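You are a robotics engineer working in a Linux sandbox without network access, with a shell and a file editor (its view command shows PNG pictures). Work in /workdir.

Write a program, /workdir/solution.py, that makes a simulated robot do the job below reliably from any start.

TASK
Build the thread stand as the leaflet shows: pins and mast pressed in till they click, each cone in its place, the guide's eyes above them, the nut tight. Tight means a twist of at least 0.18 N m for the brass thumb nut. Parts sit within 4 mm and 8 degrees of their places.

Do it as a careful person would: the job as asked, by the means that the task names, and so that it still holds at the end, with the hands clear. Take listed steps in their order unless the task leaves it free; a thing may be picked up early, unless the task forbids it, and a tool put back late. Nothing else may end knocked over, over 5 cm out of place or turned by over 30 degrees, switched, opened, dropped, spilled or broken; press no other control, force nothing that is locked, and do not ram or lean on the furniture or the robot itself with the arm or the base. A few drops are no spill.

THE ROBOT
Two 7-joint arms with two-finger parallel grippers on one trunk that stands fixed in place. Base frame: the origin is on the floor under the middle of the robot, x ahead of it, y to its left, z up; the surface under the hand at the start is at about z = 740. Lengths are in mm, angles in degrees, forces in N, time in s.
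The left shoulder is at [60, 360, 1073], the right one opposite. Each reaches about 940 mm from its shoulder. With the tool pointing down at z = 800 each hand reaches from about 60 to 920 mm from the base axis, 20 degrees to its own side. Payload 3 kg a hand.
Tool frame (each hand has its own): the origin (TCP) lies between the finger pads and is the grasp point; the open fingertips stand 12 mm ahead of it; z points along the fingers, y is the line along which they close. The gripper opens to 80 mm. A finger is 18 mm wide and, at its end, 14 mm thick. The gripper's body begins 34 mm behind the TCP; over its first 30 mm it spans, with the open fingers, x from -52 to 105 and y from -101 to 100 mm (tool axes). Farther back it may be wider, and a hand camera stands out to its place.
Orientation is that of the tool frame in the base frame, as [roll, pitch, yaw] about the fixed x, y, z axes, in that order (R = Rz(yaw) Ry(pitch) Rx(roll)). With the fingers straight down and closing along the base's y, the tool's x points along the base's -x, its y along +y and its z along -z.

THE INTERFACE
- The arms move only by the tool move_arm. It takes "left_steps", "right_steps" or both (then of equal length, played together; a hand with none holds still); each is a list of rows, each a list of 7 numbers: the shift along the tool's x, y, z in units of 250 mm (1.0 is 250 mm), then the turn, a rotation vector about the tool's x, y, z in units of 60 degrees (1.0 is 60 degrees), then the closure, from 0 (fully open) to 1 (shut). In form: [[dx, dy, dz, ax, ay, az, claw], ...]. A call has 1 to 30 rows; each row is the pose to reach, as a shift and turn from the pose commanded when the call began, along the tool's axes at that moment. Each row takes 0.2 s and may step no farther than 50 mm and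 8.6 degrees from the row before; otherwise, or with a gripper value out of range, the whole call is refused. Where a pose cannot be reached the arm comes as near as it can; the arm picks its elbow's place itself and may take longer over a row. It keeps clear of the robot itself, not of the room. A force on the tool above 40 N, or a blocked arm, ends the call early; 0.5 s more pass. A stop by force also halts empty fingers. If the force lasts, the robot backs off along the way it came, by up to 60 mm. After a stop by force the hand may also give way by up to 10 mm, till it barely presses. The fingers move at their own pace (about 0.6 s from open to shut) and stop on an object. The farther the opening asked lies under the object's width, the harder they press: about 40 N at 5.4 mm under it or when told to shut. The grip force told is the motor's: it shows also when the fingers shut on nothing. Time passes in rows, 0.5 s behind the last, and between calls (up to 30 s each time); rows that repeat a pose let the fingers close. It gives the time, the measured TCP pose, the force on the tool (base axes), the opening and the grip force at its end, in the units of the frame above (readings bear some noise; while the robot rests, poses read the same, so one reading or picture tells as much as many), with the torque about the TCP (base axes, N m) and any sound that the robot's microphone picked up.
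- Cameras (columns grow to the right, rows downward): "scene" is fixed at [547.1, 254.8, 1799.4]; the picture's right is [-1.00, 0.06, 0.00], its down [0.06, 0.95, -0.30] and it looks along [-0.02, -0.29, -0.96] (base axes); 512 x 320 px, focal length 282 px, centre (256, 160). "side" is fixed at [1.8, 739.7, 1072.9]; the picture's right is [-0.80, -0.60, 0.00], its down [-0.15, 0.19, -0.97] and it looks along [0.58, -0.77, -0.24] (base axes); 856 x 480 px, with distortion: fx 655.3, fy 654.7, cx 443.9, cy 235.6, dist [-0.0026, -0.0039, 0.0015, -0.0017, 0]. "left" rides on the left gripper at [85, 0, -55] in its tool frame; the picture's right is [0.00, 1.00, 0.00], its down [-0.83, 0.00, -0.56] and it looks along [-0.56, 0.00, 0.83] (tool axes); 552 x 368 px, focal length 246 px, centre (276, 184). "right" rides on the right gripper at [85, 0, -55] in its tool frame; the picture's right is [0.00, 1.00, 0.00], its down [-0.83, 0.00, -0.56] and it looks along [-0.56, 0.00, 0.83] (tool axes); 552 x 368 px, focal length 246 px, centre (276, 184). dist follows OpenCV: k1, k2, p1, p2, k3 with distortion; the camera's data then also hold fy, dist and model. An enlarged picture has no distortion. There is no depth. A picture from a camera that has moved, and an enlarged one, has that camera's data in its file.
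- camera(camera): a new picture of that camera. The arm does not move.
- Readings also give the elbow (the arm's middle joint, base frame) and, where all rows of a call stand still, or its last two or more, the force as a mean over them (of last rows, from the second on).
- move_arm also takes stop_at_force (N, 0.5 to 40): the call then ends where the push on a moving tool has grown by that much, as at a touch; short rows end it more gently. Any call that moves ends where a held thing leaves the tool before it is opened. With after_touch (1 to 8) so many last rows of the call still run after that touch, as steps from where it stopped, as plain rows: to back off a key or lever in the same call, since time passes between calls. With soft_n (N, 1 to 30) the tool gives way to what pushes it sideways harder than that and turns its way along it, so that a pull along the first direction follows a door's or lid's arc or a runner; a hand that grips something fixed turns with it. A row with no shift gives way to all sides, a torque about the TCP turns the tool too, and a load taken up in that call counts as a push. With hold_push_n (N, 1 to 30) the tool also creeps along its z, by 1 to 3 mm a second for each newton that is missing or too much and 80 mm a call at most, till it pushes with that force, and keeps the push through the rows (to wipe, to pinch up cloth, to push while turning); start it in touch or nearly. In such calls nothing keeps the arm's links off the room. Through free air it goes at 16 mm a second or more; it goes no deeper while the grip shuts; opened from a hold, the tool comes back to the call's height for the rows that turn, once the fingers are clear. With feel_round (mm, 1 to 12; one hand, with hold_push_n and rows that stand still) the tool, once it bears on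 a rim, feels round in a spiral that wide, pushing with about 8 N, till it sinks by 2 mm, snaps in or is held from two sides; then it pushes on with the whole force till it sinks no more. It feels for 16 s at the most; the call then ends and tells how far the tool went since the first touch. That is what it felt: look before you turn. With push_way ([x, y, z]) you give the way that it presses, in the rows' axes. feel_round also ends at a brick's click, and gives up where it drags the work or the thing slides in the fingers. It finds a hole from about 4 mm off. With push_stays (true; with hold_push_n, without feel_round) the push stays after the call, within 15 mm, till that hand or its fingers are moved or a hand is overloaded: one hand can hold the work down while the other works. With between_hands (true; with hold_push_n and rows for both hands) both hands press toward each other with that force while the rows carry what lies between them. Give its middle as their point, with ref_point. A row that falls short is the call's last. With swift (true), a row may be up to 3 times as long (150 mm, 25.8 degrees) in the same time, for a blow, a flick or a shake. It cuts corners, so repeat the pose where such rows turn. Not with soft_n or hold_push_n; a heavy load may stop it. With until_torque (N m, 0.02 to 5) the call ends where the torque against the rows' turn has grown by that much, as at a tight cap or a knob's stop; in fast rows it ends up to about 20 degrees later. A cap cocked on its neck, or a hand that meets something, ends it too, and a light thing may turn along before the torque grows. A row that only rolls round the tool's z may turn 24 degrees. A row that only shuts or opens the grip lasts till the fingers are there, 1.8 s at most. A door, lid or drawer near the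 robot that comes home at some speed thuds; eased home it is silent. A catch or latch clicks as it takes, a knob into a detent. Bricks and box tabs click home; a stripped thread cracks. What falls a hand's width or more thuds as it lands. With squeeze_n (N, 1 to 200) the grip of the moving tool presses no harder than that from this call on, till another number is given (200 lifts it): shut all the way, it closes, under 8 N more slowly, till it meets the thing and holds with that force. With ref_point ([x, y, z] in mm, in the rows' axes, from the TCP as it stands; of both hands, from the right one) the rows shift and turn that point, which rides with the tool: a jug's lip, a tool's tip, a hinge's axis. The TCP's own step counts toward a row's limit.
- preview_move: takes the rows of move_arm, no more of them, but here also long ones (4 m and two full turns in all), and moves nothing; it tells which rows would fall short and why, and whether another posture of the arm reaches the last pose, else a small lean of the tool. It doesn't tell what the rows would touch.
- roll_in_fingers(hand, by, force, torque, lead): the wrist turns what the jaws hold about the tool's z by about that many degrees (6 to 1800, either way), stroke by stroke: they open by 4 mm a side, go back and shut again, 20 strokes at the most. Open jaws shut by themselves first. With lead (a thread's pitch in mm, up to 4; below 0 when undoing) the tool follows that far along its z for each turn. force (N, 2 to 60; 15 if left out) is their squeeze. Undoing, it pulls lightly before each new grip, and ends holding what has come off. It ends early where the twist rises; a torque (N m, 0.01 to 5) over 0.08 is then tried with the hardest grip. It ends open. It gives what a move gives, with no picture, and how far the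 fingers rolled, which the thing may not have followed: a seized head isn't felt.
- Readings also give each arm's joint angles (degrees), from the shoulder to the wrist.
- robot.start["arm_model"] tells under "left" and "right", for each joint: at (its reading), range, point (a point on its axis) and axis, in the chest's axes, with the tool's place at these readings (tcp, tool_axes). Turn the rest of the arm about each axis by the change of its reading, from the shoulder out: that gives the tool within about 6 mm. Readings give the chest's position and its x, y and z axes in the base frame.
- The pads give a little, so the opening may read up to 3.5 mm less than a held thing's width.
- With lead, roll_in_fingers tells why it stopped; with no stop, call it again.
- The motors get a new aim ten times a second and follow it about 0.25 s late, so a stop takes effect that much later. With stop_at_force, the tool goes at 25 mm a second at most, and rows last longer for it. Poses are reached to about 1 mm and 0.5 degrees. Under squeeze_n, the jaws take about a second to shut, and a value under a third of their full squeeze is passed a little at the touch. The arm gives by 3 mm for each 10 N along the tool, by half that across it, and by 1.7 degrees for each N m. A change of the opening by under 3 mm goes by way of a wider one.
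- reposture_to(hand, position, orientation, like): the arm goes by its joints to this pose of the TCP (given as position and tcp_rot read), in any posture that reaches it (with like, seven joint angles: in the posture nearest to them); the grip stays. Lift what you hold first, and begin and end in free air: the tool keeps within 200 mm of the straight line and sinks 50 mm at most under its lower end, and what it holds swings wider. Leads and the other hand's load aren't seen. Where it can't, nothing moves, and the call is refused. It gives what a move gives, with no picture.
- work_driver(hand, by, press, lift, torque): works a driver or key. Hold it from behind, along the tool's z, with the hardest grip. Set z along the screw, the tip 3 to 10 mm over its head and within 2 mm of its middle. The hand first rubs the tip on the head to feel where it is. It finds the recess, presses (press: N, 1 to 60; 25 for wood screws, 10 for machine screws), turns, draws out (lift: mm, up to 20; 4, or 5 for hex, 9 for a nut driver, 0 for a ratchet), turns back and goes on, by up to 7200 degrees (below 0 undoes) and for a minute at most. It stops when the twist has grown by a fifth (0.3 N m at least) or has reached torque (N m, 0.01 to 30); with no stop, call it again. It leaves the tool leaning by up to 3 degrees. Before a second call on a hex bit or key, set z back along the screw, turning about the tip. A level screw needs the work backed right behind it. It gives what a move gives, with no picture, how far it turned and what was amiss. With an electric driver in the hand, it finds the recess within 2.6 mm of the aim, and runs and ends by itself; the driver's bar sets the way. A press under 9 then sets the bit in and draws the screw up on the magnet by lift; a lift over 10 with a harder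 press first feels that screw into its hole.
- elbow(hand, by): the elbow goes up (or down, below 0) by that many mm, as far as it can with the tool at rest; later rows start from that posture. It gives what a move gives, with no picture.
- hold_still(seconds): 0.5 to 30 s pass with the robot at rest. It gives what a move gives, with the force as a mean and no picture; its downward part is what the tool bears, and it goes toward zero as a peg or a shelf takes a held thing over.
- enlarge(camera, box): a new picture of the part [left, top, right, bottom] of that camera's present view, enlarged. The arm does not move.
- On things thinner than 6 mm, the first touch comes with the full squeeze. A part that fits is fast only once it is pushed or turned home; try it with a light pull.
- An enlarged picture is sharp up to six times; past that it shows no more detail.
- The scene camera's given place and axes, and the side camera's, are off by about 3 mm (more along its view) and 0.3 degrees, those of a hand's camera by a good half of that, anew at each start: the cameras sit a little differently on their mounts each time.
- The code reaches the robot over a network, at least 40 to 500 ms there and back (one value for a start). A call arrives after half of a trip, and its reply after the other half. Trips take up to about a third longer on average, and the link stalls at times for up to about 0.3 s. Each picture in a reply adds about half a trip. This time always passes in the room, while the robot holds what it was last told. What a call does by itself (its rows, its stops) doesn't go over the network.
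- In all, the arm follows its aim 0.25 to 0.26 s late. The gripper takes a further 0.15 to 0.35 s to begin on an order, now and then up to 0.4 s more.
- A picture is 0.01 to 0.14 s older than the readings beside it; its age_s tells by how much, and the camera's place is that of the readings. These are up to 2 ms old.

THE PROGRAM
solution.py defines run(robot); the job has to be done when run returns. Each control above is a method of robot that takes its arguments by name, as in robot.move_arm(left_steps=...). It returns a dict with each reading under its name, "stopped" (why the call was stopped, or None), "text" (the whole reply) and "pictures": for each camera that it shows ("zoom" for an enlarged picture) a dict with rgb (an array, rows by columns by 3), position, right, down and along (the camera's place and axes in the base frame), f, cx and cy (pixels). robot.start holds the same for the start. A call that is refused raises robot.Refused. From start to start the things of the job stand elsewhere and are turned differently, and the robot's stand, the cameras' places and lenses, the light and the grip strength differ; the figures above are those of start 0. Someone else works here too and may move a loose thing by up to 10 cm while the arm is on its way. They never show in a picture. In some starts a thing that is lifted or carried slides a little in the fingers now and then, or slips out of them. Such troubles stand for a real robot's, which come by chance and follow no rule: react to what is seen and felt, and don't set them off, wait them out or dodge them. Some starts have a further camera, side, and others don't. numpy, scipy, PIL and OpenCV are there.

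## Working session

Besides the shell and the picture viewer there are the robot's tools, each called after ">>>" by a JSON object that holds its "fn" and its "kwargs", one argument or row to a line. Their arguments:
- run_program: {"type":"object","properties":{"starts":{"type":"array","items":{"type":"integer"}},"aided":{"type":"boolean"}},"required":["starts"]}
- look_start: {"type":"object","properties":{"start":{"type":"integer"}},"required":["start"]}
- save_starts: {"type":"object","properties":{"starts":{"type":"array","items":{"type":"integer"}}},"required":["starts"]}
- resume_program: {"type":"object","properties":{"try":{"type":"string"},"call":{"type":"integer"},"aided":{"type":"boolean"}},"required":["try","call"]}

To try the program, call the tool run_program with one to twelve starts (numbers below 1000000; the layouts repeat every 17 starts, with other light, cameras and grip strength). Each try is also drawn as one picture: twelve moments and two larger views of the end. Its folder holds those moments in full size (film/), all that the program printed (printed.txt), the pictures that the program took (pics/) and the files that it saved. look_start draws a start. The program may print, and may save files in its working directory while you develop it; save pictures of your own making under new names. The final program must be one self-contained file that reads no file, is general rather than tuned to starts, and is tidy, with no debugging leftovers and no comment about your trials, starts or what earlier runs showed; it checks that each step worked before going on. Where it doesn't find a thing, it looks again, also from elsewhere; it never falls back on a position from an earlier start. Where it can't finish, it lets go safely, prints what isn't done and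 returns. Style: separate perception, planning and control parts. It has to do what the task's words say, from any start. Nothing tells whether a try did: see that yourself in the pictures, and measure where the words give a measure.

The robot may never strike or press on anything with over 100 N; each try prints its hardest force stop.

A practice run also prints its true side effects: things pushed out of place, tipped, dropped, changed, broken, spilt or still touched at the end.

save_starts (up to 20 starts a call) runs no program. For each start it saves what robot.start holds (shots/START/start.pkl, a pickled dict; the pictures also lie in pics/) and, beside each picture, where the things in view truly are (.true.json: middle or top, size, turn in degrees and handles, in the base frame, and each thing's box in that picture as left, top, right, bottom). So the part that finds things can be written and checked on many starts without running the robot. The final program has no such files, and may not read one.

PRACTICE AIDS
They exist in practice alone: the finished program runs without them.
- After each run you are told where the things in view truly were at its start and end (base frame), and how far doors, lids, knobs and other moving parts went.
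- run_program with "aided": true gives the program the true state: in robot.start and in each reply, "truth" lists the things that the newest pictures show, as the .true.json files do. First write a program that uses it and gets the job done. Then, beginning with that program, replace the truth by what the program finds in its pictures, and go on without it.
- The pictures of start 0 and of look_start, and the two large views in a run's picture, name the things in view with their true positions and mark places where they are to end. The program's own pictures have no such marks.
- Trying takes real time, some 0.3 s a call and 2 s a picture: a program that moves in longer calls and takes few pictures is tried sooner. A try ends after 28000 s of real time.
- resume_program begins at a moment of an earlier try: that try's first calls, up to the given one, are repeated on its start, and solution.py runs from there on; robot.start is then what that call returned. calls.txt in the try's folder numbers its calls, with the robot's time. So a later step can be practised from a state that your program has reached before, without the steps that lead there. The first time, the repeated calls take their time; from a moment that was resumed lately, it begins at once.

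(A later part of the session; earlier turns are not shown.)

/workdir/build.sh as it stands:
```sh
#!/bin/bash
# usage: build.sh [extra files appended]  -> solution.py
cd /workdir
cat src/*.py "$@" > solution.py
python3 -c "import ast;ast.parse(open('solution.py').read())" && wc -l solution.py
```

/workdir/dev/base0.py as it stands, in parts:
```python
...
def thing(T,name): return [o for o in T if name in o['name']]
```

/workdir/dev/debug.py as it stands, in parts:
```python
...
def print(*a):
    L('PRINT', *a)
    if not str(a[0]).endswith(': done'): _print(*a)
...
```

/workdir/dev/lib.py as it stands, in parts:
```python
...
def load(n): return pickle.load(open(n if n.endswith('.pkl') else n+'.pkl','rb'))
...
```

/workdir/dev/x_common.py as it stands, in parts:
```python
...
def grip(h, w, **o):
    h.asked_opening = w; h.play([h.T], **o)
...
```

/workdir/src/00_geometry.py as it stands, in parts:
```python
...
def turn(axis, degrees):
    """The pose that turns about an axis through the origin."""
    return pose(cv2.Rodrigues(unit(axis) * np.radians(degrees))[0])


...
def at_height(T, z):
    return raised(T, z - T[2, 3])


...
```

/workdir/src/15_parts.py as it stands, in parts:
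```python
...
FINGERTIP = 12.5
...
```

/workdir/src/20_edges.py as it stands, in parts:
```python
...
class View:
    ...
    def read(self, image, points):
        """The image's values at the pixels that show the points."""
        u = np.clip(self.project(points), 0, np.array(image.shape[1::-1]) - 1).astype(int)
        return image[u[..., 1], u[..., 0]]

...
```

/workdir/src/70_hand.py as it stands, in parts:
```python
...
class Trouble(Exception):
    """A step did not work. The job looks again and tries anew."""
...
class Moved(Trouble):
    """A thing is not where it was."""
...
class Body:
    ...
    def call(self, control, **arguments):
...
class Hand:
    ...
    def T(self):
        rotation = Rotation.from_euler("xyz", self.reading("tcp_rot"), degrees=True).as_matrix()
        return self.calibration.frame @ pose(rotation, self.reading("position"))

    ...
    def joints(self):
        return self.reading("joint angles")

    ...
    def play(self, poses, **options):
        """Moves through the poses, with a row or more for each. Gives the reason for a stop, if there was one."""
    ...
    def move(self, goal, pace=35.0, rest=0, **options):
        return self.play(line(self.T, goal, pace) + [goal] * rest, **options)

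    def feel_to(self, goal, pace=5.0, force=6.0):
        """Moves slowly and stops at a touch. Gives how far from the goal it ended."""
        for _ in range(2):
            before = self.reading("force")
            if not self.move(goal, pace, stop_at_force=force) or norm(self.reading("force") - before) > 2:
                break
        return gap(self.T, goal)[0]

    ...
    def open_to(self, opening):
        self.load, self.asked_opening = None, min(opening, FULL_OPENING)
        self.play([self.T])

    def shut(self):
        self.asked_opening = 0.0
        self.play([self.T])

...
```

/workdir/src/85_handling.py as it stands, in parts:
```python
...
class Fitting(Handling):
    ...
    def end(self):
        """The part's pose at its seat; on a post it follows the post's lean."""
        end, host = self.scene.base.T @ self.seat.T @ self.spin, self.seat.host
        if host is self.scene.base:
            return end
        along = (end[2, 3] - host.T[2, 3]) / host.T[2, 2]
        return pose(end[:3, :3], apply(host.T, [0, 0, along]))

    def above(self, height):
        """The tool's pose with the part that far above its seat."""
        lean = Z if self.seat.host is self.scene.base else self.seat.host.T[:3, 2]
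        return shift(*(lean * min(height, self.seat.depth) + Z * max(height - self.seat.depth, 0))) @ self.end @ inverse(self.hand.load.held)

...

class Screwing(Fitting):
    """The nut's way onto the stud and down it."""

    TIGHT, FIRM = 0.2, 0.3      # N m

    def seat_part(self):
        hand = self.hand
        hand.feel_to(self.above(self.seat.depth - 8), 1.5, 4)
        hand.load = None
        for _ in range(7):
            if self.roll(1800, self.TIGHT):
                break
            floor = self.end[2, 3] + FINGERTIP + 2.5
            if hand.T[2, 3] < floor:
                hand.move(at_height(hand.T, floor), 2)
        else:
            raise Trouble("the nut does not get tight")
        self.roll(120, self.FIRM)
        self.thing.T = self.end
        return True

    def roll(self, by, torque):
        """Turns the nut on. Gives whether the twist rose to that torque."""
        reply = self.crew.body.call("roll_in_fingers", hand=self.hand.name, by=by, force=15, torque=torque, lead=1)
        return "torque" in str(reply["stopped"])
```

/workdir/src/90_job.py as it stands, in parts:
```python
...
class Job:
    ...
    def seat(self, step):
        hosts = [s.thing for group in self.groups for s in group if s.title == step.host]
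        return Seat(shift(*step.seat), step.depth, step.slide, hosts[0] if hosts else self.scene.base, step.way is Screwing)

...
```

```bash
cd /workdir
cat src/50_arm.py src/60_grasps.py
```

```text
# ======================================================================================
# Planning: what the arms reach
# ======================================================================================

FULL_OPENING = 80.0
DOWN = np.diag([-1.0, 1.0, -1.0, 1.0])      # fingers down, camera toward the robot


class Arm:
    """The joints of one arm. All methods work on many postures at once."""

    def __init__(self, model, chest):
        self.rest = np.array(model["at"], float)
        self.low, self.high = np.array(model["range"], float).T
        self.points = apply(chest, model["point"])
        self.axes = unit(model["axis"]) @ chest[:3, :3].T
        self.tool = chest @ pose(np.array(model["tool_axes"]).T, model["tcp"])
        self.roll_sign = float(np.sign(self.axes[6] @ self.tool[:3, 2]))
        self.forearm_sign = float(np.sign(self.axes[4] @ (self.points[3] - self.points[5])))
        self.elbow_limit = -np.inf      # the least y that the elbow should have
        self.skews = [np.cross(np.eye(3), axis) for axis in self.axes]

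    def forward(self, q):
        """Tool poses, joint axes and joint places."""
        R, t = np.tile(np.eye(3), (len(q), 1, 1)), np.zeros((len(q), 3))
        axes, points = [], []
        for axis, point, K, angle in zip(self.axes, self.points, self.skews, np.radians(q - self.rest).T):
            axes.append(R @ axis)
            points.append(R @ point + t)
            R = R @ (np.eye(3) + np.sin(angle)[:, None, None] * K + (1 - np.cos(angle))[:, None, None] * (K @ K))
            t = points[-1] - R @ point
        T = np.tile(np.eye(4), (len(q), 1, 1))
        T[:, :3, :3], T[:, :3, 3] = R, t
        return T @ self.tool, np.stack(axes, 1), np.stack(points, 1)

    @staticmethod
    def _jacobian(T, axes, points):
        return np.concatenate([np.cross(axes, T[:, None, :3, 3] - points) / 300, axes], 2).transpose(0, 2, 1)

    def _wish(self, q, axes, points):
        """A change of the joints toward the rest, off their limits, and of the elbow away from the wall."""
        crowding = np.maximum(self.low + 25 - q, 0) - np.maximum(q - self.high + 25, 0)
        inward = np.cross(axes, points[:, 3:4] - points)[..., 1] * (np.arange(7) < 3)
        too_far = np.maximum(self.elbow_limit - points[:, 3, 1:2], 0)
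        return np.radians(0.25 * crowding + (self.rest - q) * [0.03, 0.03, 0.1, 0, 0.03, 0, 0]) + inward * too_far / 250 ** 2

    def approach(self, q, goals, rounds, steered=True):
        """Postures nearer to the goals. Unsteered, the joints turn as little as they can, as the robot's do."""
        for _ in range(rounds):
            T, axes, points = self.forward(q)
            J, wish = self._jacobian(T, axes, points), steered * self._wish(q, axes, points)[..., None]
            miss = np.c_[(goals - T)[:, :3, 3] / 300, np.cross(T[:, :3, :3], goals[:, :3, :3], axis=1).sum(2) / 2]
            gain = np.linalg.solve(J @ J.transpose(0, 2, 1) + 1e-3 * np.eye(6), miss[..., None] - J @ wish)
            step = np.degrees(wish + J.transpose(0, 2, 1) @ gain)[..., 0]
            q = np.clip(q + step / np.maximum(np.abs(step).max(1, keepdims=True) / 25, 1), self.low, self.high)
        return q

    def solve(self, goals):
        """The postures that are reached by moving from the rest to the goals, and the strain of each."""
        goals = np.asarray(goals)
        lean, roll = lean_and_roll(self.tool, goals)
        both = np.concatenate([goals, goals])
        lean, roll = np.vstack([lean, lean]), np.r_[roll, roll - 360 * np.where(roll > 0, 1, -1)]
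        q = np.tile(self.rest, (len(both), 1))
        for share in np.linspace(0.1, 1, 10):
            q = self.approach(q, part_way(self.tool, both, lean, roll, share), 2)
        q = self.approach(q, both, 6)
        strain = self.strain(q, both).reshape(2, -1)
        best, index = strain.argmin(0), np.arange(len(goals))
        return q.reshape(2, -1, 7)[best, index], strain[best, index]

    def follow(self, posture, poses, steered=True):
        """The postures on the way from this one through the poses."""
        postures = [posture[None]]
        for T in poses:
            postures.append(self.approach(postures[-1], T[None], 3, steered))
        return np.vstack(postures[1:])

    def strain(self, q, goals):
        """0 for an easy posture, 1 at the verge of what is sensible, more beyond."""
        T, axes, points = self.forward(q)
        off = np.linalg.norm((T - goals)[:, :3, 3], axis=1) + 100 * np.abs((T - goals)[:, :3, :3]).max((1, 2))
        margin = np.minimum(q - self.low, self.high - q).min(1)
        agility = np.linalg.svd(self._jacobian(T, axes, points), compute_uv=False)[:, -1]
        return np.max([0 * off, (35 - margin) / 27, (0.35 - agility) / 0.2, np.where(off > 6, 2 + off / 100, 0)], 0)

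    def elbows(self, q):
        return self.forward(q)[2][:, 3]

    def balls(self, q):
        """Middles and radii of balls that cover the wrist, the forearm, which bulges to one side, and the elbow."""
        _, axes, points = self.forward(q)
        back, aside, radii = np.array([(0, 0, 68), (0, 72, 64), (70, 76, 56), (140, 52, 60), (210, 12, 66), (285, 0, 68)], float).T
        forearm = points[:, 5:6] + self.forearm_sign * back[:, None] * axes[:, 4:5] + aside[:, None] * axes[:, 5:6]
        elbow = points[:, 3:4] + np.array([[-52], [52]]) * axes[:, 3:4]
        return np.concatenate([forearm, elbow], 1), np.r_[radii, 68, 68]


def lean_and_roll(start, goals):
    """For each goal, the turn (base axes) that brings the tool's z there, and the roll round it that is left."""
    axis = np.cross(start[:3, 2], goals[:, :3, 2])
    lean = unit(axis) * np.degrees(np.arctan2(np.linalg.norm(axis, axis=1), goals[:, :3, 2] @ start[:3, 2]))[:, None]
    x = Rotation.from_rotvec(lean, degrees=True).apply(start[:3, 0])
    return lean, np.degrees(np.arctan2(-(x * goals[:, :3, 1]).sum(1), (x * goals[:, :3, 0]).sum(1)))


def part_way(start, goals, lean, roll, share):
    """The poses that share of the way from start to the goals, leaning and rolling as given."""
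    share = np.reshape(share, (-1, 1))
    leaned = Rotation.from_rotvec(lean * share, degrees=True).as_matrix()
    rolled = Rotation.from_rotvec(roll[:, None] * share * Z, degrees=True).as_matrix()
    T = np.tile(np.eye(4), (len(leaned), 1, 1))
    T[:, :3, :3] = leaned @ start[:3, :3] @ rolled
    T[:, :3, 3] = start[:3, 3] + share * (goals[:, :3, 3] - start[:3, 3])
    return T


def line(start, goal, pace, roll_near=0.0):
    """Poses on the straight way to the goal, at most pace mm and 7.5 degrees apart.

    The tool rolls that way round which comes nearest to roll_near.
    """
    lean, roll = lean_and_roll(start, goal[None])
    roll = roll_near + wrap(roll - roll_near)
    count = int(np.ceil(max(norm((goal - start)[:3, 3]) / pace, (norm(lean) + abs(roll[0])) / 7.5, 1)))
    return list(part_way(start, goal[None], lean, roll, np.arange(1, count + 1) / count))


# ======================================================================================
# Planning: how to take a part from where it lies to where it belongs
# ======================================================================================

SPARE = 14.0        # how much wider than a part the fingers open
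HOVER = 55.0        # how far above a grasp the hand stops to look
EASY = 3.5          # the cost of a plan that needs no second thought


@dataclass(eq=False)
class Grasp:
    T: np.ndarray       # the tool's pose in the part's frame
    cost: float
    width: float = 0.0
    pitch: float = 0.0


@dataclass(eq=False)
class Seat:
    """Where a part is to end, relative to the base."""
    T: np.ndarray
    depth: float = 0.0          # how far the part goes down from its first touch
    slide: float = 0.0          # how far it may slide down by itself
    host: Thing = None          # what it goes into or onto
    axial: bool = False         # whether the fingers have to point along the part's axis


@dataclass(eq=False)
class Plan:
    thing: Thing
    seat: Seat                  # None if the thing is only set down elsewhere
    hand: object
    grasp: Grasp
    part: np.ndarray            # the part's pose, turned round its axis to suit the grasp
    way_out: np.ndarray         # a shift that frees the part before it is lifted
    goal: np.ndarray            # its pose at the end, turned likewise
    slide: float
    cost: float


def _axial(height, pitch, back=0.0, cost=0.0, aside=0.0):
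    return Grasp(shift(aside, 0, height) @ DOWN @ turn(Y, pitch) @ shift(0, 0, -back), cost + back / 30, pitch=pitch)


def _tip_drop(pitch):
    """How far the lowest corner of a finger lies under the TCP."""
    return FINGERTIP * np.cos(np.radians(pitch)) + 9 * abs(np.sin(np.radians(pitch)))


@lru_cache(maxsize=None)
def grasps(kind):
    """The grasps that suit a kind of part, the best first."""
    both = lambda *pitches: [sign * p for p in pitches for sign in (1, -1)]
    if kind.shape is PIN:
        options = [_axial(82, 0)] + [_axial(80, p, 9.6 + (90 - abs(p)) / 6, 0.5) for p in both(90, 80)]
    elif kind.shape is DISC:
        options = [_axial(_tip_drop(p) + low, p, 0, c + low / 5, 3 * (p > 30)) for low in (1, 2.5) for p, c in ((40, 0), (46, 0.1), (0, 0), (20, 0.1))]
    elif kind.shape is INSERT:
        options = [_axial(h, p, b, abs(p) / 200 + abs(h - 25) / 50) for h in (20, 25, 30) for p in [0] + both(20, 35, 50, 65, 80, 95) for b in (0, 4)]
        options += [_axial(h, p, 4, 0.8) for h in (12, 18) for p in both(115, 135, 180)]
    elif kind.shape is CONE:
        options = [_axial(h, p, b, abs(p) / 200) for h in (50, 58, 66, 74, 82) for p in [0] + both(20, 35, 50, 65, 80, 96) for b in (0, 5)]
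        options += [_axial(h, p, b, 0.6) for h in (22, 36, 50) for p in both(96, 112, 128) for b in (3, 8)]
    elif kind.shape is MAST:
        options = [_axial(h, p, b, abs(abs(p) - 90) / 200 + abs(h - 170) / 200) for h in (140, 170, 205) for p in both(50, 70, 90) + [110] for b in (3.5, 7.5)]
    elif kind.shape is GUIDE:
        options = [_axial(_tip_drop(p) + 1, p, 0, abs(p) / 60) for p in [0] + both(20, 35)]
        options = [Grasp(shift(0, -40) @ turn(Z, yaw) @ g.T, g.cost + extra) for g in options for yaw, extra in ((-90, 0), (90, 0.15))]
    else:
        options = [_axial(15.5, 0), _axial(17.5, 0, cost=0.2)] + [_axial(9.5, p, b, 0.2) for p in both(25, 45, 65, 90, 135) for b in (4, 7)]
    for grasp in options:
        x, y, z = apply(inverse(grasp.T), kind.shape.surface(2.0)).T
        grasp.width = 2 * np.abs(y[(np.abs(x) < 9) & (z > -5) & (z < FINGERTIP)]).max(initial=0)
    clear = lambda g: PALM.distance(apply(inverse(g.T), kind.shape.points)).min() > 4
    return sorted((g for g in options if g.width and clear(g)), key=lambda g: g.cost)


def spins(kind):
    return [turn(Z, angle) for angle in np.arange(0, 360, kind.symmetry or 15)]


def upright_spin(thing):
    """The thing's pose; a round one is turned so that its x lies in the upright plane through its axis."""
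    T = thing.T
    if thing.kind.symmetry or abs(T[2, 2]) > 0.999:
        return T
    y = unit(np.cross(Z, T[:3, 2]))
    return pose(np.c_[np.cross(y, T[:3, 2]), y, T[:3, 2]], T[:3, 3])


def ways_out(thing, room):
    """Shifts after which the thing can be lifted straight up, the shortest first."""
    def clearance(way):
        return room.to_things(thing.shape, [shift(*way) @ raised(thing.T, h) for h in (0, 6, 12, 20, 30, 45, 60)]).min()

    wanted = min(room.to_things(thing.shape, [thing.T])[0] - 1.5, 2)
    if clearance(np.zeros(3)) >= wanted:
        return [np.zeros(3)]
    ways = [apply(turn(Z, angle), [length, 0, 2]) for length in (20, 35, 55) for angle in range(0, 360, 45)]
    passable = lambda way: room.to_things(thing.shape, [shift(*way * s) @ thing.T for s in (0.3, 0.6)]).min() >= min(wanted, 0)
    return [way for way in ways if clearance(way) >= 3 and passable(way)][:4] or [np.zeros(3)]


def crowding(clearance):
    return np.where(clearance < 2, np.inf, 1.2 * np.exp((2 - clearance) / 6))


def reach_costs(hand, poses, room):
    poses = np.asarray(poses)
    postures, strains = hand.arm.solve(poses)
    lean = np.degrees(np.arccos(np.clip(-poses[:, 2, 2], -1, 1)))
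    to_other = hand.side * (poses[:, 1, 3] - 150 * poses[:, 1, 2] - parking(-hand.side, room.floor)[1, 3])
    costs = (strains + lean / 250 + np.abs(postures[:, 6] - hand.arm.rest[6]) / 700 + np.maximum(400 - to_other, 0) / 200
             + crowding(room.to_arm(hand.arm, postures) / 2))
    return np.where((strains > 1) | (to_other < 240), np.inf, costs)


def _cheapest(hand, poses, room, extra_cost, limit):
    """Cost, index and details of the best of the tool poses; extra_cost gives the rest of a pose's cost and the details."""
    best = (limit, None, None)
    if len(poses):
        costs = reach_costs(hand, poses, room)
        for i in np.argsort(costs):
            if costs[i] >= best[0]:
                break
            extra, details = extra_cost(i)
            if costs[i] + extra < best[0]:
                best = (costs[i] + extra, i, details)
    return best


def _off_floor(room, poses, opening):
    return (room.to_floor(fingers(round(opening)), poses) > 0.5) & (room.to_floor(PALM, poses) > 5)


def plan_transfer(hands, scene, thing, goals, seat=None, failed=()):
    """The cheapest way to take the thing to one of the goals, or None. Plans like the failed ones cost more."""
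    host = seat.host if seat and seat.host.kind.name != "base" else None
    pick_room, place_room = Room.of(scene, but=[thing]), Room.of(scene, but=[thing, host])
    itself = Room(scene.floor, [apply(thing.T, thing.shape.points)])
    its_host = Room(scene.floor, [apply(host.T, host.shape.surface(2.0))] if host else [])
    exits = ways_out(thing, pick_room)
    sunk = np.clip(scene.floor.resting(thing.shape, thing.T)[2, 3] - thing.T[2, 3], 0, 1.5)
    parts = np.array([raised(upright_spin(thing), sunk) @ spin for spin in spins(thing.kind)])
    all_ends = np.array([goal @ spin for goal in goals for spin in spins(thing.kind)])
    slide = seat.slide if seat else 0
    levels = np.array([0, 6, 12, 18, 24, 34, 46, 60, 80, 105])
    levels = levels[levels <= (seat.depth if seat else 0) + 46]
    best = None
    for grasp in grasps(thing.kind):
        if seat and (seat.axial and grasp.pitch or abs(grasp.pitch) > 110):
            continue
        opening = min(grasp.width + SPARE, FULL_OPENING)
        lever = apply(grasp.T, [0, 0, 3]) - thing.shape.middle
        cost = grasp.cost + norm((thing.T[:3, :3] @ lever)[:2]) / 60 * (thing.shape is CONE)
        picks = parts[_off_floor(pick_room, parts @ grasp.T, opening)]
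        ends = all_ends[_off_floor(place_room, shift(0, 0, slide) @ all_ends @ grasp.T, opening)]

        def pick_cost(i):
            path = [raised(picks[i] @ grasp.T, h) for h in (0, 10, 22, 36, HOVER)]
            if itself.to_hand(path, opening).min() < 1.5:
                return np.inf, None
            clear = pick_room.to_hand(path, opening).min()
            outs = [pick_room.to_hand([shift(*way) @ T for T in path], grasp.width).min() if way.any() else FAR for way in exits]
            return crowding(min(clear, max(outs))), exits[int(np.argmax(outs))]

        def place_cost(i):
            path = [raised(ends[i] @ grasp.T, h) for h in levels]
            clear = np.where(_off_floor(place_room, path, opening) & (its_host.to_things(PALM, path) > 3), place_room.to_hand(path, opening), 0)
            costs = crowding(np.minimum.accumulate(clear[::-1])[::-1]) + np.where(levels <= slide, levels / 40, np.inf)
            return costs.min(), levels[costs.argmin()]

        for hand in hands if len(ends) else ():
            own = cost + sum(plan.hand is hand and abs(plan.grasp.pitch - grasp.pitch) < 12 for plan in failed)
            limit = (best.cost if best else 8.0) - own
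            first, pick, way_out = _cheapest(hand, picks @ grasp.T, pick_room, pick_cost, limit)
            if pick is not None:
                second, place, drop = _cheapest(hand, ends @ grasp.T, place_room, place_cost, limit - first)
                if place is not None:
                    best = Plan(thing, seat, hand, grasp, picks[pick], way_out, ends[place], drop, own + first + second)
    return best


def free_spots(scene, thing, tilt, count=3):
    """Poses on the mat, with much room round them and not far from the thing. Lying, it points about toward the robot."""
    shape, floor = thing.shape, scene.floor
    places = floor.places(25.0)
    places = places[floor.height(places, -45) == floor.mat[2, 3]]
    room = np.minimum(cKDTree(Room.of(scene, but=[thing]).points[:, :2]).query(places[:, :2])[0], 125)
    merit = room - np.linalg.norm(places - thing.middle, axis=1) / 12
    chosen = []
    for i in np.argsort(-merit):
        if len(chosen) < count and all(norm(places[i] - other) > 70 for other in chosen):
            chosen.append(places[i])
    yaws = (135, 180, 225) if tilt else (0, 90, 180, 270) if thing.kind.symmetry else (0,)
    poses = [floor.resting(shape, shift(*place) @ turn(Z, yaw) @ turn(Y, tilt) @ shift(*-shape.middle)) for place in chosen for yaw in yaws]
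    return [T for T, clear in zip(poses, Room.of(scene, but=[thing]).to_things(shape, poses)) if clear > 15]


def plan_detour(hands, scene, thing, failed):
    """A way to leave the thing where it can be taken better, or None."""
    for tilt in thing.kind.rests if thing.detours < 3 else ():
        spots = free_spots(scene, thing, tilt)
        plan = spots and plan_transfer(hands, scene, thing, spots, failed=failed)
        if plan:
            return plan
    return None


def plan_step(hands, scene, things, seat, failed):
    """The next move toward getting one of the things to the seat: straight, by a detour, or after clearing a neighbour away."""
    for thing in things:
        direct = plan_transfer(hands, scene, thing, [scene.base.T @ seat.T], seat, failed)
        if direct and (direct.cost < EASY or thing.detours > 1 or thing.shape in (PIN, MAST)):
            return direct
        detour = plan_detour(hands, scene, thing, failed)
        if direct or detour:
            return detour if detour and (not direct or detour.cost + 1.5 < direct.cost) else direct
    distance = lambda other: min(norm(other.middle - thing.middle) for thing in things)
    neighbours = [other for other in scene.things if other.kind.rests and not other.built_in and other not in things and distance(other) < 170]
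    return next(filter(None, (plan_detour(hands, scene, other, failed) for other in sorted(neighbours, key=distance))), None)
```

```bash
cd /workdir && python3 - <<'E'
s=open('src/85_handling.py').read()
i=s.index('class Screwing(Fitting):')
s=s[:i]+'''class Screwing(Fitting):
    """The nut's way onto the stud and down it."""

    SNUG = 0.2                          # N m, at which rolling ends
    TIGHT = (0.3, 0.26, 0.22, 0.19)     # N m; the nut gets the first of these that the fingers can put on it
    SWEEP = 33.0                        # degrees, more than from one of the nut's flats to the next

    def seat_part(self):
        hand = self.hand
        hand.feel_to(self.above(self.seat.depth - 8), 1.5, 4)
        hand.load, self.thing.T = None, self.end
        for count in range(7):
            if (self.roll() or count >= 3) and any(self.twist(torque) for torque in self.TIGHT):
                return True
        raise Trouble("the nut does not get tight")

    def roll(self):
        """Runs the nut down for a while. Gives whether it has become snug."""
        hand = self.hand
        reply = self.crew.body.call("roll_in_fingers", hand=hand.name, by=1800, force=15, torque=self.SNUG, lead=1)
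        floor = self.end[2, 3] + FINGERTIP + 2.5
        if hand.T[2, 3] < floor - 1:
            hand.asked_opening = self.opening
            hand.move(at_height(hand.T, floor), 2)
        return "torque" in str(reply["stopped"])

    def twist(self, torque):
        """Turns the nut on slowly, with the hardest grip. Gives whether the twist rose to that torque."""
        hand = self.hand
        hand.asked_opening = self.opening
        if hand.arm.roll_sign * hand.joints[6] > 0:
            hand.move(hand.T @ turn(Z, -self.SWEEP))
        hand.shut()
        if abs(hand.opening - self.plan.grasp.width) > 4:
            hand.open_to(self.opening)
            raise Moved(self.thing)
        stop = hand.play([hand.T @ turn(Z, angle) for angle in np.linspace(1, self.SWEEP, 30)], until_torque=torque)
        hand.open_to(self.opening)
        return "torque" in str(stop)
'''
open('src/85_handling.py','w').write(s)
E
python3 -c "
import pickle
m=pickle.load(open('shots/18/start.pkl','rb'))['arm_model'];print(m['left']['range'],m['right']['range'])"; sed -n '/^def route/,/^def viewpoints/p' src/55_room.py | head -5; ./build.sh dev/debug.py
```

```text
[[-164.0, 164.0], [-99.0, 99.0], [-164.0, 164.0], [6.0, 174.0], [-164.0, 164.0], [-33.0, 179.0], [-209.0, 119.0]] [[-164.0, 164.0], [-99.0, 99.0], [-164.0, 164.0], [6.0, 174.0], [-164.0, 164.0], [-33.0, 179.0], [-209.0, 119.0]]
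def route(arm, posture, start, goal, room, opening, load=None, margin=22.0, lowest=880.0):
    """A route up from the start, across at the lowest free height, and down to the goal; with the margin if any has that."""
    (final,), (least_strain,) = arm.solve([goal])

    def clearances(poses):
2523 solution.py
```

>>> {"fn": "run_program", "kwargs": {
  "starts": [34,37,38,40],
  "aided": true
}}

```text
start 34: the program ran to its end; ended at 1318 s after 526 calls; force stops 0; side effects: none; picture: runs/027_start34/film.png
truly, at the start (base frame, mm): thread stand base middle [573.0, -50.0, 771.0], turned -90.0 degrees; grey cone disc middle [386.0, 294.0, 753.0], turned -179.0 degrees; white cone insert middle [573.0, -229.0, 768.0], turned 165.0 degrees; red thread cone middle [362.0, -257.0, 800.0], turned -15.0 degrees; grey cone disc middle [578.0, 150.0, 753.0], turned 165.0 degrees; white cone insert middle [390.0, -473.0, 759.0], turned -90.0 degrees; yellow thread cone middle [760.0, 20.0, 788.0], turned -153.0 degrees; grey cone disc middle [497.0, 358.0, 744.0], turned 72.0 degrees; white cone insert middle [346.0, -358.0, 768.0], turned 33.0 degrees; blue thread cone middle [622.0, -364.0, 800.0], turned 178.0 degrees; thread guide middle [413.0, -115.0, 754.0], turned -90.0 degrees; steel spool pin middle [648.0, 260.0, 804.0], turned -90.0 degrees; steel spool pin middle [648.0, 220.0, 804.0], turned -90.0 degrees; steel spool pin middle [648.0, 180.0, 804.0], turned -90.0 degrees; square mast middle [378.0, 144.0, 769.0], turned 115.0 degrees; brass thumb nut middle [321.0, -122.0, 752.0], turned 124.0 degrees
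truly, at the end (base frame, mm): thread stand base middle [574.0, -50.0, 771.0], turned -90.0 degrees; grey cone disc middle [551.0, -130.0, 783.0], turned 1.0 degrees; white cone insert middle [553.0, 30.0, 806.0], turned 154.0 degrees; red thread cone middle [553.0, 29.0, 838.0], turned 0.0 degrees; grey cone disc middle [552.0, -50.0, 783.0], turned -158.0 degrees; white cone insert middle [551.0, -130.0, 806.0], turned -76.0 degrees; yellow thread cone middle [551.0, -50.0, 838.0], turned -166.0 degrees; grey cone disc middle [553.0, 30.0, 783.0], turned 58.0 degrees; white cone insert middle [551.0, -50.0, 806.0], turned -112.0 degrees; blue thread cone middle [552.0, -130.0, 838.0], turned -153.0 degrees; thread guide middle [585.0, -50.0, 1032.0], turned -91.0 degrees; steel spool pin middle [551.0, -130.0, 818.0], turned -149.0 degrees; steel spool pin middle [551.0, -50.0, 817.0], turned 163.0 degrees; steel spool pin middle [553.0, 30.0, 817.0], turned -32.0 degrees; square mast middle [616.0, -50.0, 908.0], turned 90.0 degrees; brass thumb nut middle [616.0, -50.0, 1044.0], turned 53.0 degrees
the disc slipped out of the fingers; trying again
the fingers met something at the yellow cone; trying again
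The thread stand is built.

start 37: the program ran to its end; ended at 1017 s after 473 calls; force stops 0; side effects: none; picture: runs/027_start37/film.png
truly, at the start (base frame, mm): thread stand base middle [549.0, 121.0, 771.0], turned 89.0 degrees; grey cone disc middle [442.0, 548.0, 744.0], turned 11.0 degrees; white cone insert middle [615.0, -246.0, 768.0], turned -180.0 degrees; red thread cone middle [548.0, -124.0, 800.0], turned -118.0 degrees; grey cone disc middle [526.0, 300.0, 753.0], turned -12.0 degrees; white cone insert middle [396.0, -206.0, 768.0], turned -134.0 degrees; yellow thread cone middle [381.0, -77.0, 800.0], turned 91.0 degrees; grey cone disc middle [550.0, 425.0, 753.0], turned -133.0 degrees; white cone insert middle [659.0, -93.0, 768.0], turned -19.0 degrees; blue thread cone middle [683.0, 51.0, 800.0], turned 171.0 degrees; thread guide middle [399.0, 77.0, 754.0], turned -93.0 degrees; steel spool pin middle [648.0, 410.0, 804.0], turned -90.0 degrees; steel spool pin middle [648.0, 370.0, 804.0], turned -90.0 degrees; steel spool pin middle [648.0, 330.0, 804.0], turned -90.0 degrees; square mast middle [378.0, 294.0, 769.0], turned 110.0 degrees; brass thumb nut middle [419.0, -290.0, 747.0], turned -66.0 degrees
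truly, at the end (base frame, mm): thread stand base middle [549.0, 121.0, 771.0], turned 89.0 degrees; grey cone disc middle [442.0, 548.0, 744.0], turned 11.0 degrees; white cone insert middle [615.0, -246.0, 768.0], turned -180.0 degrees; red thread cone middle [548.0, -124.0, 800.0], turned -118.0 degrees; grey cone disc middle [473.0, 330.0, 753.0], turned -104.0 degrees; white cone insert middle [396.0, -206.0, 768.0], turned -134.0 degrees; yellow thread cone middle [381.0, -77.0, 800.0], turned 91.0 degrees; grey cone disc middle [550.0, 425.0, 753.0], turned -133.0 degrees; white cone insert middle [659.0, -93.0, 768.0], turned -19.0 degrees; blue thread cone middle [683.0, 51.0, 800.0], turned 171.0 degrees; thread guide middle [399.0, 77.0, 754.0], turned -93.0 degrees; steel spool pin middle [573.0, 200.0, 817.0], turned -120.0 degrees; steel spool pin middle [624.0, 208.0, 753.0], turned -169.0 degrees; steel spool pin middle [570.0, 40.0, 817.0], turned 163.0 degrees; square mast middle [378.0, 294.0, 769.0], turned 110.0 degrees; brass thumb nut middle [419.0, -290.0, 747.0], turned -66.0 degrees
the pin slipped out of the fingers; trying again
there is no way to take the pin; trying again
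the pin had to be looked for; trying again
the pin had to be looked for; trying again
the pin had to be looked for; trying again
the pin had to be looked for; trying again
the pin had to be looked for; trying again
the pin had to be looked for; trying again
the pin had to be looked for; trying again
the pin had to be looked for; trying again
Giving up: the pin had to be looked for
Not done: middle pin, left disc, middle disc, right disc, left insert, middle insert, right insert, red cone, yellow cone, blue cone, mast, guide, nut

start 38: the program ran to its end; ended at 1209 s after 493 calls; force stops 0; side effects: none; picture: runs/027_start38/film.png
truly, at the start (base frame, mm): thread stand base middle [523.0, 100.0, 771.0], turned -90.0 degrees; grey cone disc middle [417.0, 289.0, 753.0], turned 32.0 degrees; white cone insert middle [259.0, 68.0, 763.0], turned 61.0 degrees; red thread cone middle [416.0, -170.0, 800.0], turned -105.0 degrees; grey cone disc middle [580.0, 547.0, 744.0], turned -140.0 degrees; white cone insert middle [657.0, -276.0, 763.0], turned -89.0 degrees; yellow thread cone middle [639.0, -29.0, 800.0], turned -74.0 degrees; grey cone disc middle [376.0, 469.0, 751.0], turned 47.0 degrees; white cone insert middle [379.0, -276.0, 763.0], turned 78.0 degrees; blue thread cone middle [497.0, -114.0, 800.0], turned 9.0 degrees; thread guide middle [362.0, 35.0, 754.0], turned -90.0 degrees; steel spool pin middle [598.0, 410.0, 804.0], turned -90.0 degrees; steel spool pin middle [598.0, 370.0, 804.0], turned -90.0 degrees; steel spool pin middle [598.0, 330.0, 804.0], turned -90.0 degrees; square mast middle [328.0, 294.0, 769.0], turned 118.0 degrees; brass thumb nut middle [271.0, 148.0, 752.0], turned 103.0 degrees
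truly, at the end (base frame, mm): thread stand base middle [523.0, 100.0, 771.0], turned -90.0 degrees; grey cone disc middle [502.0, 180.0, 783.0], turned 0.0 degrees; white cone insert middle [502.0, 180.0, 806.0], turned 143.0 degrees; red thread cone middle [502.0, 180.0, 838.0], turned 179.0 degrees; grey cone disc middle [502.0, 100.0, 783.0], turned -102.0 degrees; white cone insert middle [502.0, 100.0, 806.0], turned 102.0 degrees; yellow thread cone middle [503.0, 99.0, 838.0], turned -30.0 degrees; grey cone disc middle [501.0, 19.0, 783.0], turned -162.0 degrees; white cone insert middle [501.0, 20.0, 806.0], turned 43.0 degrees; blue thread cone middle [502.0, 20.0, 838.0], turned 54.0 degrees; thread guide middle [535.0, 99.0, 1032.0], turned -89.0 degrees; steel spool pin middle [501.0, 20.0, 817.0], turned -149.0 degrees; steel spool pin middle [502.0, 100.0, 817.0], turned 150.0 degrees; steel spool pin middle [501.0, 180.0, 817.0], turned -46.0 degrees; square mast middle [565.0, 100.0, 908.0], turned 91.0 degrees; brass thumb nut middle [565.0, 100.0, 1044.0], turned -157.0 degrees
The thread stand is built.

start 40: the program ran to its end; ended at 1204 s after 518 calls; force stops 0; side effects: none; picture: runs/027_start40/film.png
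truly, at the start (base frame, mm): thread stand base middle [612.0, 77.0, 771.0], turned 106.0 degrees; grey cone disc middle [597.0, 489.0, 744.0], turned 127.0 degrees; white cone insert middle [523.0, -121.0, 768.0], turned -45.0 degrees; red thread cone middle [335.0, -237.0, 800.0], turned 176.0 degrees; grey cone disc middle [727.0, 357.0, 744.0], turned 0.0 degrees; white cone insert middle [527.0, -332.0, 759.0], turned -75.0 degrees; yellow thread cone middle [638.0, -110.0, 800.0], turned -90.0 degrees; grey cone disc middle [762.0, 464.0, 744.0], turned 75.0 degrees; white cone insert middle [440.0, -136.0, 768.0], turned -74.0 degrees; blue thread cone middle [662.0, -212.0, 800.0], turned -54.0 degrees; thread guide middle [412.0, 35.0, 754.0], turned -90.0 degrees; steel spool pin middle [648.0, 410.0, 804.0], turned -90.0 degrees; steel spool pin middle [648.0, 370.0, 804.0], turned -90.0 degrees; steel spool pin middle [648.0, 330.0, 804.0], turned -90.0 degrees; square mast middle [378.0, 294.0, 769.0], turned 125.0 degrees; brass thumb nut middle [332.0, -61.0, 756.0], turned 111.0 degrees
truly, at the end (base frame, mm): thread stand base middle [612.0, 77.0, 771.0], turned 106.0 degrees; grey cone disc middle [634.0, 83.0, 783.0], turned -155.0 degrees; white cone insert middle [656.0, 6.0, 806.0], turned -11.0 degrees; red thread cone middle [657.0, 5.0, 838.0], turned 88.0 degrees; grey cone disc middle [656.0, 6.0, 783.0], turned 137.0 degrees; yellow thread cone middle [633.0, 84.0, 838.0], turned -74.0 degrees; grey cone disc middle [610.0, 160.0, 783.0], turned -104.0 degrees; white cone insert middle [633.0, 83.0, 806.0], turned -160.0 degrees; blue thread cone middle [609.0, 161.0, 838.0], turned -52.0 degrees; thread guide middle [601.0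, 74.0, 1032.0], turned 107.0 degrees; steel spool pin middle [609.0, 160.0, 817.0], turned -133.0 degrees; steel spool pin middle [633.0, 83.0, 817.0], turned 167.0 degrees; steel spool pin middle [657.0, 7.0, 817.0], turned -178.0 degrees; square mast middle [572.0, 65.0, 908.0], turned 107.0 degrees; brass thumb nut middle [572.0, 65.0, 1044.0], turned 150.0 degrees; mast rest middle [378.0, 300.0, 756.0], turned -90.0 degrees
The thread stand is built.
```

```bash
cd /workdir; grep -a -n -E "STEP|PRINT|FOUND pin|PLAN" runs/027_start37/log.txt | cut -c1-170 | head -24; n=$(grep -a -n "pin slipped" runs/027_start37/log.txt | head -1 | cut -d: -f1); sed -n "$((n-12)),$((n+16))p" runs/027_start37/log.txt | cut -c1-190
```

```text
29:FOUND pin 1.00 [648.49 330.9  803.82] tilt 0 head -0.0 ERR [ 0.5  0.9 -0.2] tilt 0
30:FOUND pin 1.00 [648.5  370.9  803.91] tilt 0 head -0.0 ERR [ 0.5  0.9 -0.1] tilt 0
31:FOUND pin 1.00 [648.5  410.9  803.99] tilt 0 head -0.0 ERR [ 0.5  0.9 -0. ] tilt 0
44:STEP left pin call 43 cpu 88
45:PLAN pin [648.49 330.9  803.82] direct left cost 0.15 pitch 0 h 82 slide 0 out [0. 0. 0.] pick y 165 place y 59 0s
74:PRINT left pin: done
75:STEP middle pin call 72 cpu 93
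76:PLAN pin [648.5  370.9  803.91] direct left cost 0.17 pitch 0 h 82 slide 0 out [0. 0. 0.] pick y 165 place y 44 0s
86:PRINT the pin slipped out of the fingers; trying again
106:FOUND pin 0.37 [383.28 257.24 752.65] tilt 84 head -88.8 ERR [-240.7   49.2   -0.3] tilt 90
107:STEP right pin call 115 cpu 129
108:PLAN pin [648.5  410.9  803.99] direct left cost 0.02 pitch 0 h 82 slide 0 out [0. 0. 0.] pick y 105 place y 74 0s
136:PRINT right pin: done
137:STEP middle pin call 143 cpu 132
138:PLAN pin [383.28 257.24 752.65] direct None 0s
139:PLAN pin [383.28 257.24 752.65] detour None 1s
140:PLAN mast [378.32 295.22 768.21] detour None 0s
141:PLAN disc [526.31 301.17 752.49] detour left cost 0.61 pitch 20 h 16 slide 0 out [0. 0. 0.] pick y 150 place y 60 2s
158:STEP middle pin call 160 cpu 137
159:PLAN pin [383.28 257.24 752.65] direct None 0s
160:PLAN pin [383.28 257.24 752.65] detour None 1s
161:PLAN mast [378.32 295.22 768.21] detour None 0s
162:PLAN disc [473.04 330.93 753.11] detour left cost 0.54 pitch 20 h 16 slide 0 out [0. 0. 0.] pick y 60 place y 60 2s
178:STEP middle pin call 176 cpu 141
PRINT left pin: done
STEP middle pin call 72 cpu 93
PLAN pin [648.5  370.9  803.91] direct left cost 0.17 pitch 0 h 82 slide 0 out [0. 0. 0.] pick y 165 place y 44 0s
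  c73 t152 l move 17  [648.0, 370.8, 892.3] F [-0.4, 0.4, -0.1] op 21.2 g0 ey 349  
f006 part pin r 0.51 seen 0.74 at [648.97 370.72 753.9 ] d [ 0.2  -0.32 -0.01] [0.  0.1 0. ] sd [0.5 0.8 0.7] tilt 0.3 ERR [ 0.7  0.6 -0.1] tilt 0
  c75 t153 l move 3  [648.9, 370.3, 880.7] F [-0.2, 0.6, 0.4] op 21.2 g0 ey 347  
  c76 t155 l move 6 {'stop_at_force': 6.0} [648.6, 370.7, 836.8] F [0.6, 0.2, -0.4] op 21.2 g0 ey 343  
  c77 t156 l move 2  [648.8, 370.8, 835.7] F [-0.3, -0.2, 0.2] op 21.2 g0 ey 345  
  c78 t158 l move 1  [648.8, 370.9, 835.7] F [-0.2, -0.3, -0.1] op 7.4 g28 ey 345  
  c79 t159 l move 3 {'stop_at_force': 12} [648.2, 370.2, 850.8] F [-0.1, 0.4, -0.3] op 7.4 g28 ey 343  
  c80 t160 l move 3  [647.1, 370.2, 890.6] F [0.2, 0.2, -0.6] op 7.4 g28 ey 345  
  c81 t164 l move 20  [599.8, 206.1, 915.2] F [0.2, -0.7, 1.0] op 0.1 g20 ey 323 stopped in row 14 (left hand): the held thing left the tool; the commanded pose is now the measured one 
PRINT the pin slipped out of the fingers; trying again
  c82 t166 l move 5 {'stop_at_force': 15} [599.9, 207.1, 955.3] F [0.5, 0.2, 0.5] op 0.1 g20 ey 327  
  c83 t167 l move 1  [599.7, 207.2, 955.1] F [0.6, -0.6, 0.0] op 21.8 g0 ey 327  
  c84 t171 l move 17  [583.9, 251.2, 1023.6] F [-0.3, 0.0, -0.1] op 21.8 g0 ey 331  
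  c86 t175 l move 14  [550.7, 206.6, 1023.8] F [-0.1, -0.1, 0.0] op 21.8 g0 ey 333  
  c88 t178 l move 14  [583.2, 161.1, 1023.9] F [0.1, 0.4, 0.0] op 21.8 g0 ey 327  
  c90 t187 r move 18  [379.8, -399.9, 1120.7] F [0.4, -0.2, -0.6] op 80.1 g0 ey -317  
  c91 t191 l move 15  [461.9, 439.9, 1057.6] F [0.7, -0.1, 0.0] op 21.8 g0 ey 374  
  c93 t193 l move 7  [461.6, 241.0, 1055.3] F [0.0, 0.2, -0.8] op 21.8 g0 ey 341  
  c95 t196 l move 7  [460.9, 39.7, 1056.8] F [0.1, 0.0, -0.3] op 21.8 g0 ey 293  
  c97 t198 l move 8  [696.4, 40.3, 1047.1] F [0.0, 0.5, -0.8] op 21.8 g0 ey 247  
  c99 t200 l move 7  [694.0, 241.7, 1048.6] F [-0.2, -0.6, -0.1] op 21.8 g0 ey 324  
  c101 t203 l move 7  [695.1, 440.4, 1047.9] F [0.5, 0.4, -0.5] op 21.8 g0 ey 376  
  c103 t206 l move 10  [378.1, 539.1, 1120.5] F [0.9, 0.2, 0.2] op 21.8 g0 ey 354  
  c104 t208 r move 7  [463.6, -239.6, 1056.9] F [0.2, -0.1, -0.3] op 80.1 g0 ey -340  
  c106 t210 r move 7  [460.9, -39.3, 1060.4] F [0.0, 0.0, 0.7] op 80.1 g0 ey -309  
  c108 t212 r move 7  [461.5, 159.4, 1056.4] F [-0.5, 0.4, -0.6] op 80.1 g0 ey -213  
```

```bash
cd /workdir && for s in 34 38 40; do echo == $s; grep -a -E " roll |until_torque" runs/027_start$s/log.txt | sed -E "s/'by': 1800, 'force': 15, //; s/F \[[^]]*\]//" | cut -c1-190; done; n=$(grep -a -n "met something" runs/027_start34/log.txt | head -1 | cut -d: -f1); sed -n "$((n-9)),$((n+30))p" runs/027_start34/log.txt | cut -c1-190
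```

```text
== 34
  c512 t1181 l roll 0 {'torque': 0.2, 'lead': 1} [615.1, -49.8, 1061.1]  op 41.2 g0 ey 290  fingers rolled: 1140.0 | strokes: 7
  c513 t1244 l roll 0 {'torque': 0.2, 'lead': 1} [615.5, -50.2, 1059.8]  op 41.2 g0 ey 292  fingers rolled: 900.0 | strokes: 6
  c514 t1294 l roll 0 {'torque': 0.2, 'lead': 1} [615.6, -49.6, 1058.8]  op 41.7 g0 ey 258 the twist at the wrist rose to the torque asked for fingers rolled: 437.0 | strokes: 5
  c517 t1301 l move 30 {'until_torque': 0.3} [615.4, -49.5, 1059.0]  op 26.3 g27 ey 255 stopped in row 9 (left hand): the torque grew by the amount asked; the commanded pose is now the measu
== 38
  c482 t1078 r roll 0 {'torque': 0.2, 'lead': 1} [565.3, 99.9, 1062.5]  op 41.6 g0 ey -228  fingers rolled: 960.0 | strokes: 6
  c483 t1141 r roll 0 {'torque': 0.2, 'lead': 1} [564.9, 99.5, 1059.9]  op 41.6 g0 ey -229  fingers rolled: 900.0 | strokes: 6
  c484 t1189 r roll 0 {'torque': 0.2, 'lead': 1} [565.1, 100.3, 1058.7]  op 41.7 g0 ey -248 the twist at the wrist rose to the torque asked for fingers rolled: 385.0 | strokes: 5
  c486 t1193 r move 30 {'until_torque': 0.3} [565.1, 100.3, 1058.7]  op 26.2 g25 ey -245 stopped in row 6 (right hand): the torque grew by the amount asked; the commanded pose is now the mea
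== 40
  c505 t990 l roll 0 {'torque': 0.2, 'lead': 1} [571.1, 65.5, 1054.8]  op 42.9 g0 ey 313  fingers rolled: 1140.0 | strokes: 7
  c506 t1058 l roll 0 {'torque': 0.2, 'lead': 1} [571.5, 65.4, 1052.3]  op 41.5 g0 ey 315  fingers rolled: 900.0 | strokes: 6
  c507 t1123 l roll 0 {'torque': 0.2, 'lead': 1} [571.4, 66.3, 1051.3]  op 41.5 g0 ey 309  fingers rolled: 420.0 | strokes: 7
  c508 t1184 l roll 0 {'torque': 0.2, 'lead': 1} [572.0, 64.9, 1051.2]  op 42.6 g0 ey 310  fingers rolled: 491.0 | strokes: 7
  c511 t1189 l move 30 {'until_torque': 0.3} [571.4, 65.1, 1052.1]  op 26.8 g40 ey 312 stopped in row 4 (left hand): the torque grew by the amount asked; the commanded pose is now the measur
f044 seat red cone r 0.58 seen 1.00 at [552.22  29.03 787.1 ] d [ 0.62 -1.    1.29] [-0.6  0.3 -0.2] sd [0.9 1.  1. ] tilt 0.8 ERR [0.2 0.8 0.1] tilt 1
PRINT red cone: done
STEP yellow cone call 347 cpu 206
PLAN yellow cone [760.53  20.29 786.93] direct left cost 1.96 pitch 80 h 59 slide 0 out [0. 0. 0.] pick y -87 place y -75 13s
  c348 t777 l move 29  [763.2, 18.4, 853.1] F [0.0, -0.1, -0.6] op 62.6 g0 ey 246  
f045 part yellow cone r 0.51 seen 1.00 at [720.81  18.82 757.16] d [ 0.94  0.49 -0.56] [-0.1  2.   0. ] sd [0.6 0.5 0.8] tilt 53.2 ERR [ 1.7  0.8 -0.4] tilt 52
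  c350 t779 l move 3  [765.1, 22.6, 840.7] F [-0.7, -0.7, -0.4] op 62.6 g0 ey 248  
  c351 t780 l move 2  [765.7, 22.0, 840.9] F [0.0, 0.2, 0.0] op 62.6 g0 ey 246  
  c352 t783 l move 6 {'stop_at_force': 6.0} [766.7, 19.1, 805.4] F [-0.5, -0.6, -0.2] op 62.6 g0 ey 238  the left forearm leant on something, up to 26 N
PRINT the fingers met something at the yellow cone; trying again
  c353 t785 l move 5 {'stop_at_force': 15} [765.8, 21.2, 837.3] F [0.7, -0.6, 0.1] op 62.6 g0 ey 245  the left forearm leant on something, up to 26 N
  c354 t786 l move 1  [765.9, 21.3, 837.3] F [0.3, 0.2, 0.2] op 62.6 g0 ey 245  
  c355 t791 l move 22  [734.3, 97.9, 1017.5] F [-0.3, -0.3, 0.2] op 62.6 g0 ey 257  
  c357 t795 l move 13  [679.8, 19.7, 1015.6] F [1.2, 0.2, 0.0] op 62.6 g0 ey 233  
  c359 t799 l move 14  [750.7, -10.2, 981.6] F [0.1, 0.7, -0.1] op 62.6 g0 ey 221  
STEP blue cone call 360 cpu 219
PLAN blue cone [ 622.12 -364.45  800.09] direct right cost 0.02 pitch 0 h 82 slide 0 out [0. 0. 0.] pick y 90 place y 120 3s
  c361 t807 r move 19  [622.9, -364.3, 886.6] F [-0.7, 0.0, 0.4] op 57.9 g0 ey -309  
f047 part blue cone r 0.57 seen 1.00 at [ 622.5  -364.43  748.98] d [ 0.23  0.04 -0.11] [ 0. -0. -0.] sd [0.6 0.5 0.6] tilt 0.0 ERR [ 0.3 -0.4 -0. ] tilt 0
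  c363 t809 r move 3  [622.9, -363.3, 877.2] F [0.4, 0.8, 0.4] op 57.9 g0 ey -308  
  c364 t811 r move 6 {'stop_at_force': 6.0} [622.9, -365.4, 832.8] F [-0.5, -0.3, 0.8] op 57.9 g0 ey -298  
  c365 t813 r move 2  [622.0, -364.2, 833.1] F [-0.2, 0.5, -0.2] op 57.9 g0 ey -296  
  c366 t814 r move 2  [622.4, -365.1, 831.9] F [0.1, -0.5, -0.4] op 57.9 g0 ey -300  
  c367 t816 r move 1  [622.4, -364.7, 832.0] F [-0.1, -0.1, 0.5] op 41.3 g27 ey -300  
  c368 t817 r move 3 {'stop_at_force': 12} [622.2, -365.9, 845.9] F [0.1, 0.9, -0.7] op 41.3 g27 ey -300  
  c369 t818 r move 3  [623.4, -364.1, 886.0] F [-0.6, -0.4, -0.5] op 41.3 g27 ey -307  
  c370 t821 r move 8  [577.4, -131.9, 974.9] F [0.2, 0.3, -1.5] op 41.3 g27 ey -293  
  c372 t828 l move 28  [641.1, 20.5, 958.4] F [0.0, 0.8, 0.2] op 62.6 g0 ey 290  
f048 load blue cone r 0.61 seen 0.92 at [ 577.51 -131.85  891.73] d [ 0.23  0.23 -0.06] [0.4 0.9 0. ] sd [0.6 0.5 0.5] tilt 0.5 ERR [ 0.8 -0.2 -0.3] tilt 1
f048 load pin r 0.43 seen 0.48 at [ 551.24 -129.77  767.39] d [-0.77  0.99 -0.01] [-0.9 -0.7  0. ] sd [0.6 0.6 0.6] tilt 0.4 ERR [ 0.5  0.4 -0.6] tilt 0
  c374 t830 r move 3  [550.1, -128.2, 975.8] F [0.4, -0.7, -1.3] op 41.3 g27 ey -303  
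  c375 t832 r move 4  [550.4, -129.4, 958.7] F [-0.2, -0.2, -0.8] op 41.3 g27 ey -300  
  c377 t834 l move 4  [648.7, 40.6, 910.0] F [0.8, -0.2, -0.2] op 62.6 g0 ey 312  
f049 load blue cone r 0.50 seen 0.92 at [ 551.44 -129.81  875.75] d [ 0.73  0.22 -0.  ] [-1.   1.7 -0.1] sd [0.6 0.5 0.5] tilt 1.4 ERR [ 1.2 -0.  -0.3] tilt 1
f049 load pin r 0.48 seen 0.48 at [ 551.44 -129.83  766.98] d [ 0.15  0.   -0.41] [-0.1 -0.1  0. ] sd [0.6 0.7 0.6] tilt 0.4 ERR [ 0.6  0.4 -1. ] tilt 0
  c379 t837 r move 3  [549.3, -131.1, 951.4] F [-0.3, -0.3, -0.7] op 41.3 g27 ey -300  
  c380 t838 r move 2  [548.6, -130.1, 952.0] F [-0.9, -0.8, -0.3] op 41.3 g27 ey -298  
  c381 t840 r move 6 {'stop_at_force': 5} [548.5, -129.4, 939.4] F [0.3, 0.0, -1.1] op 41.3 g27 ey -295  
  c382 t844 r move 12 {'stop_at_force': 6} [549.6, -129.7, 870.1] F [-0.6, -0.4, -0.1] op 41.3 g27 ey -259 stopped in row 12 (right hand): the force on the tool changed by as much as was ask
  c383 t845 r move 1 {'stop_at_force': 6} [549.3, -130.4, 870.0] F [-0.4, 1.4, 2.1] op 41.3 g27 ey -259  
```

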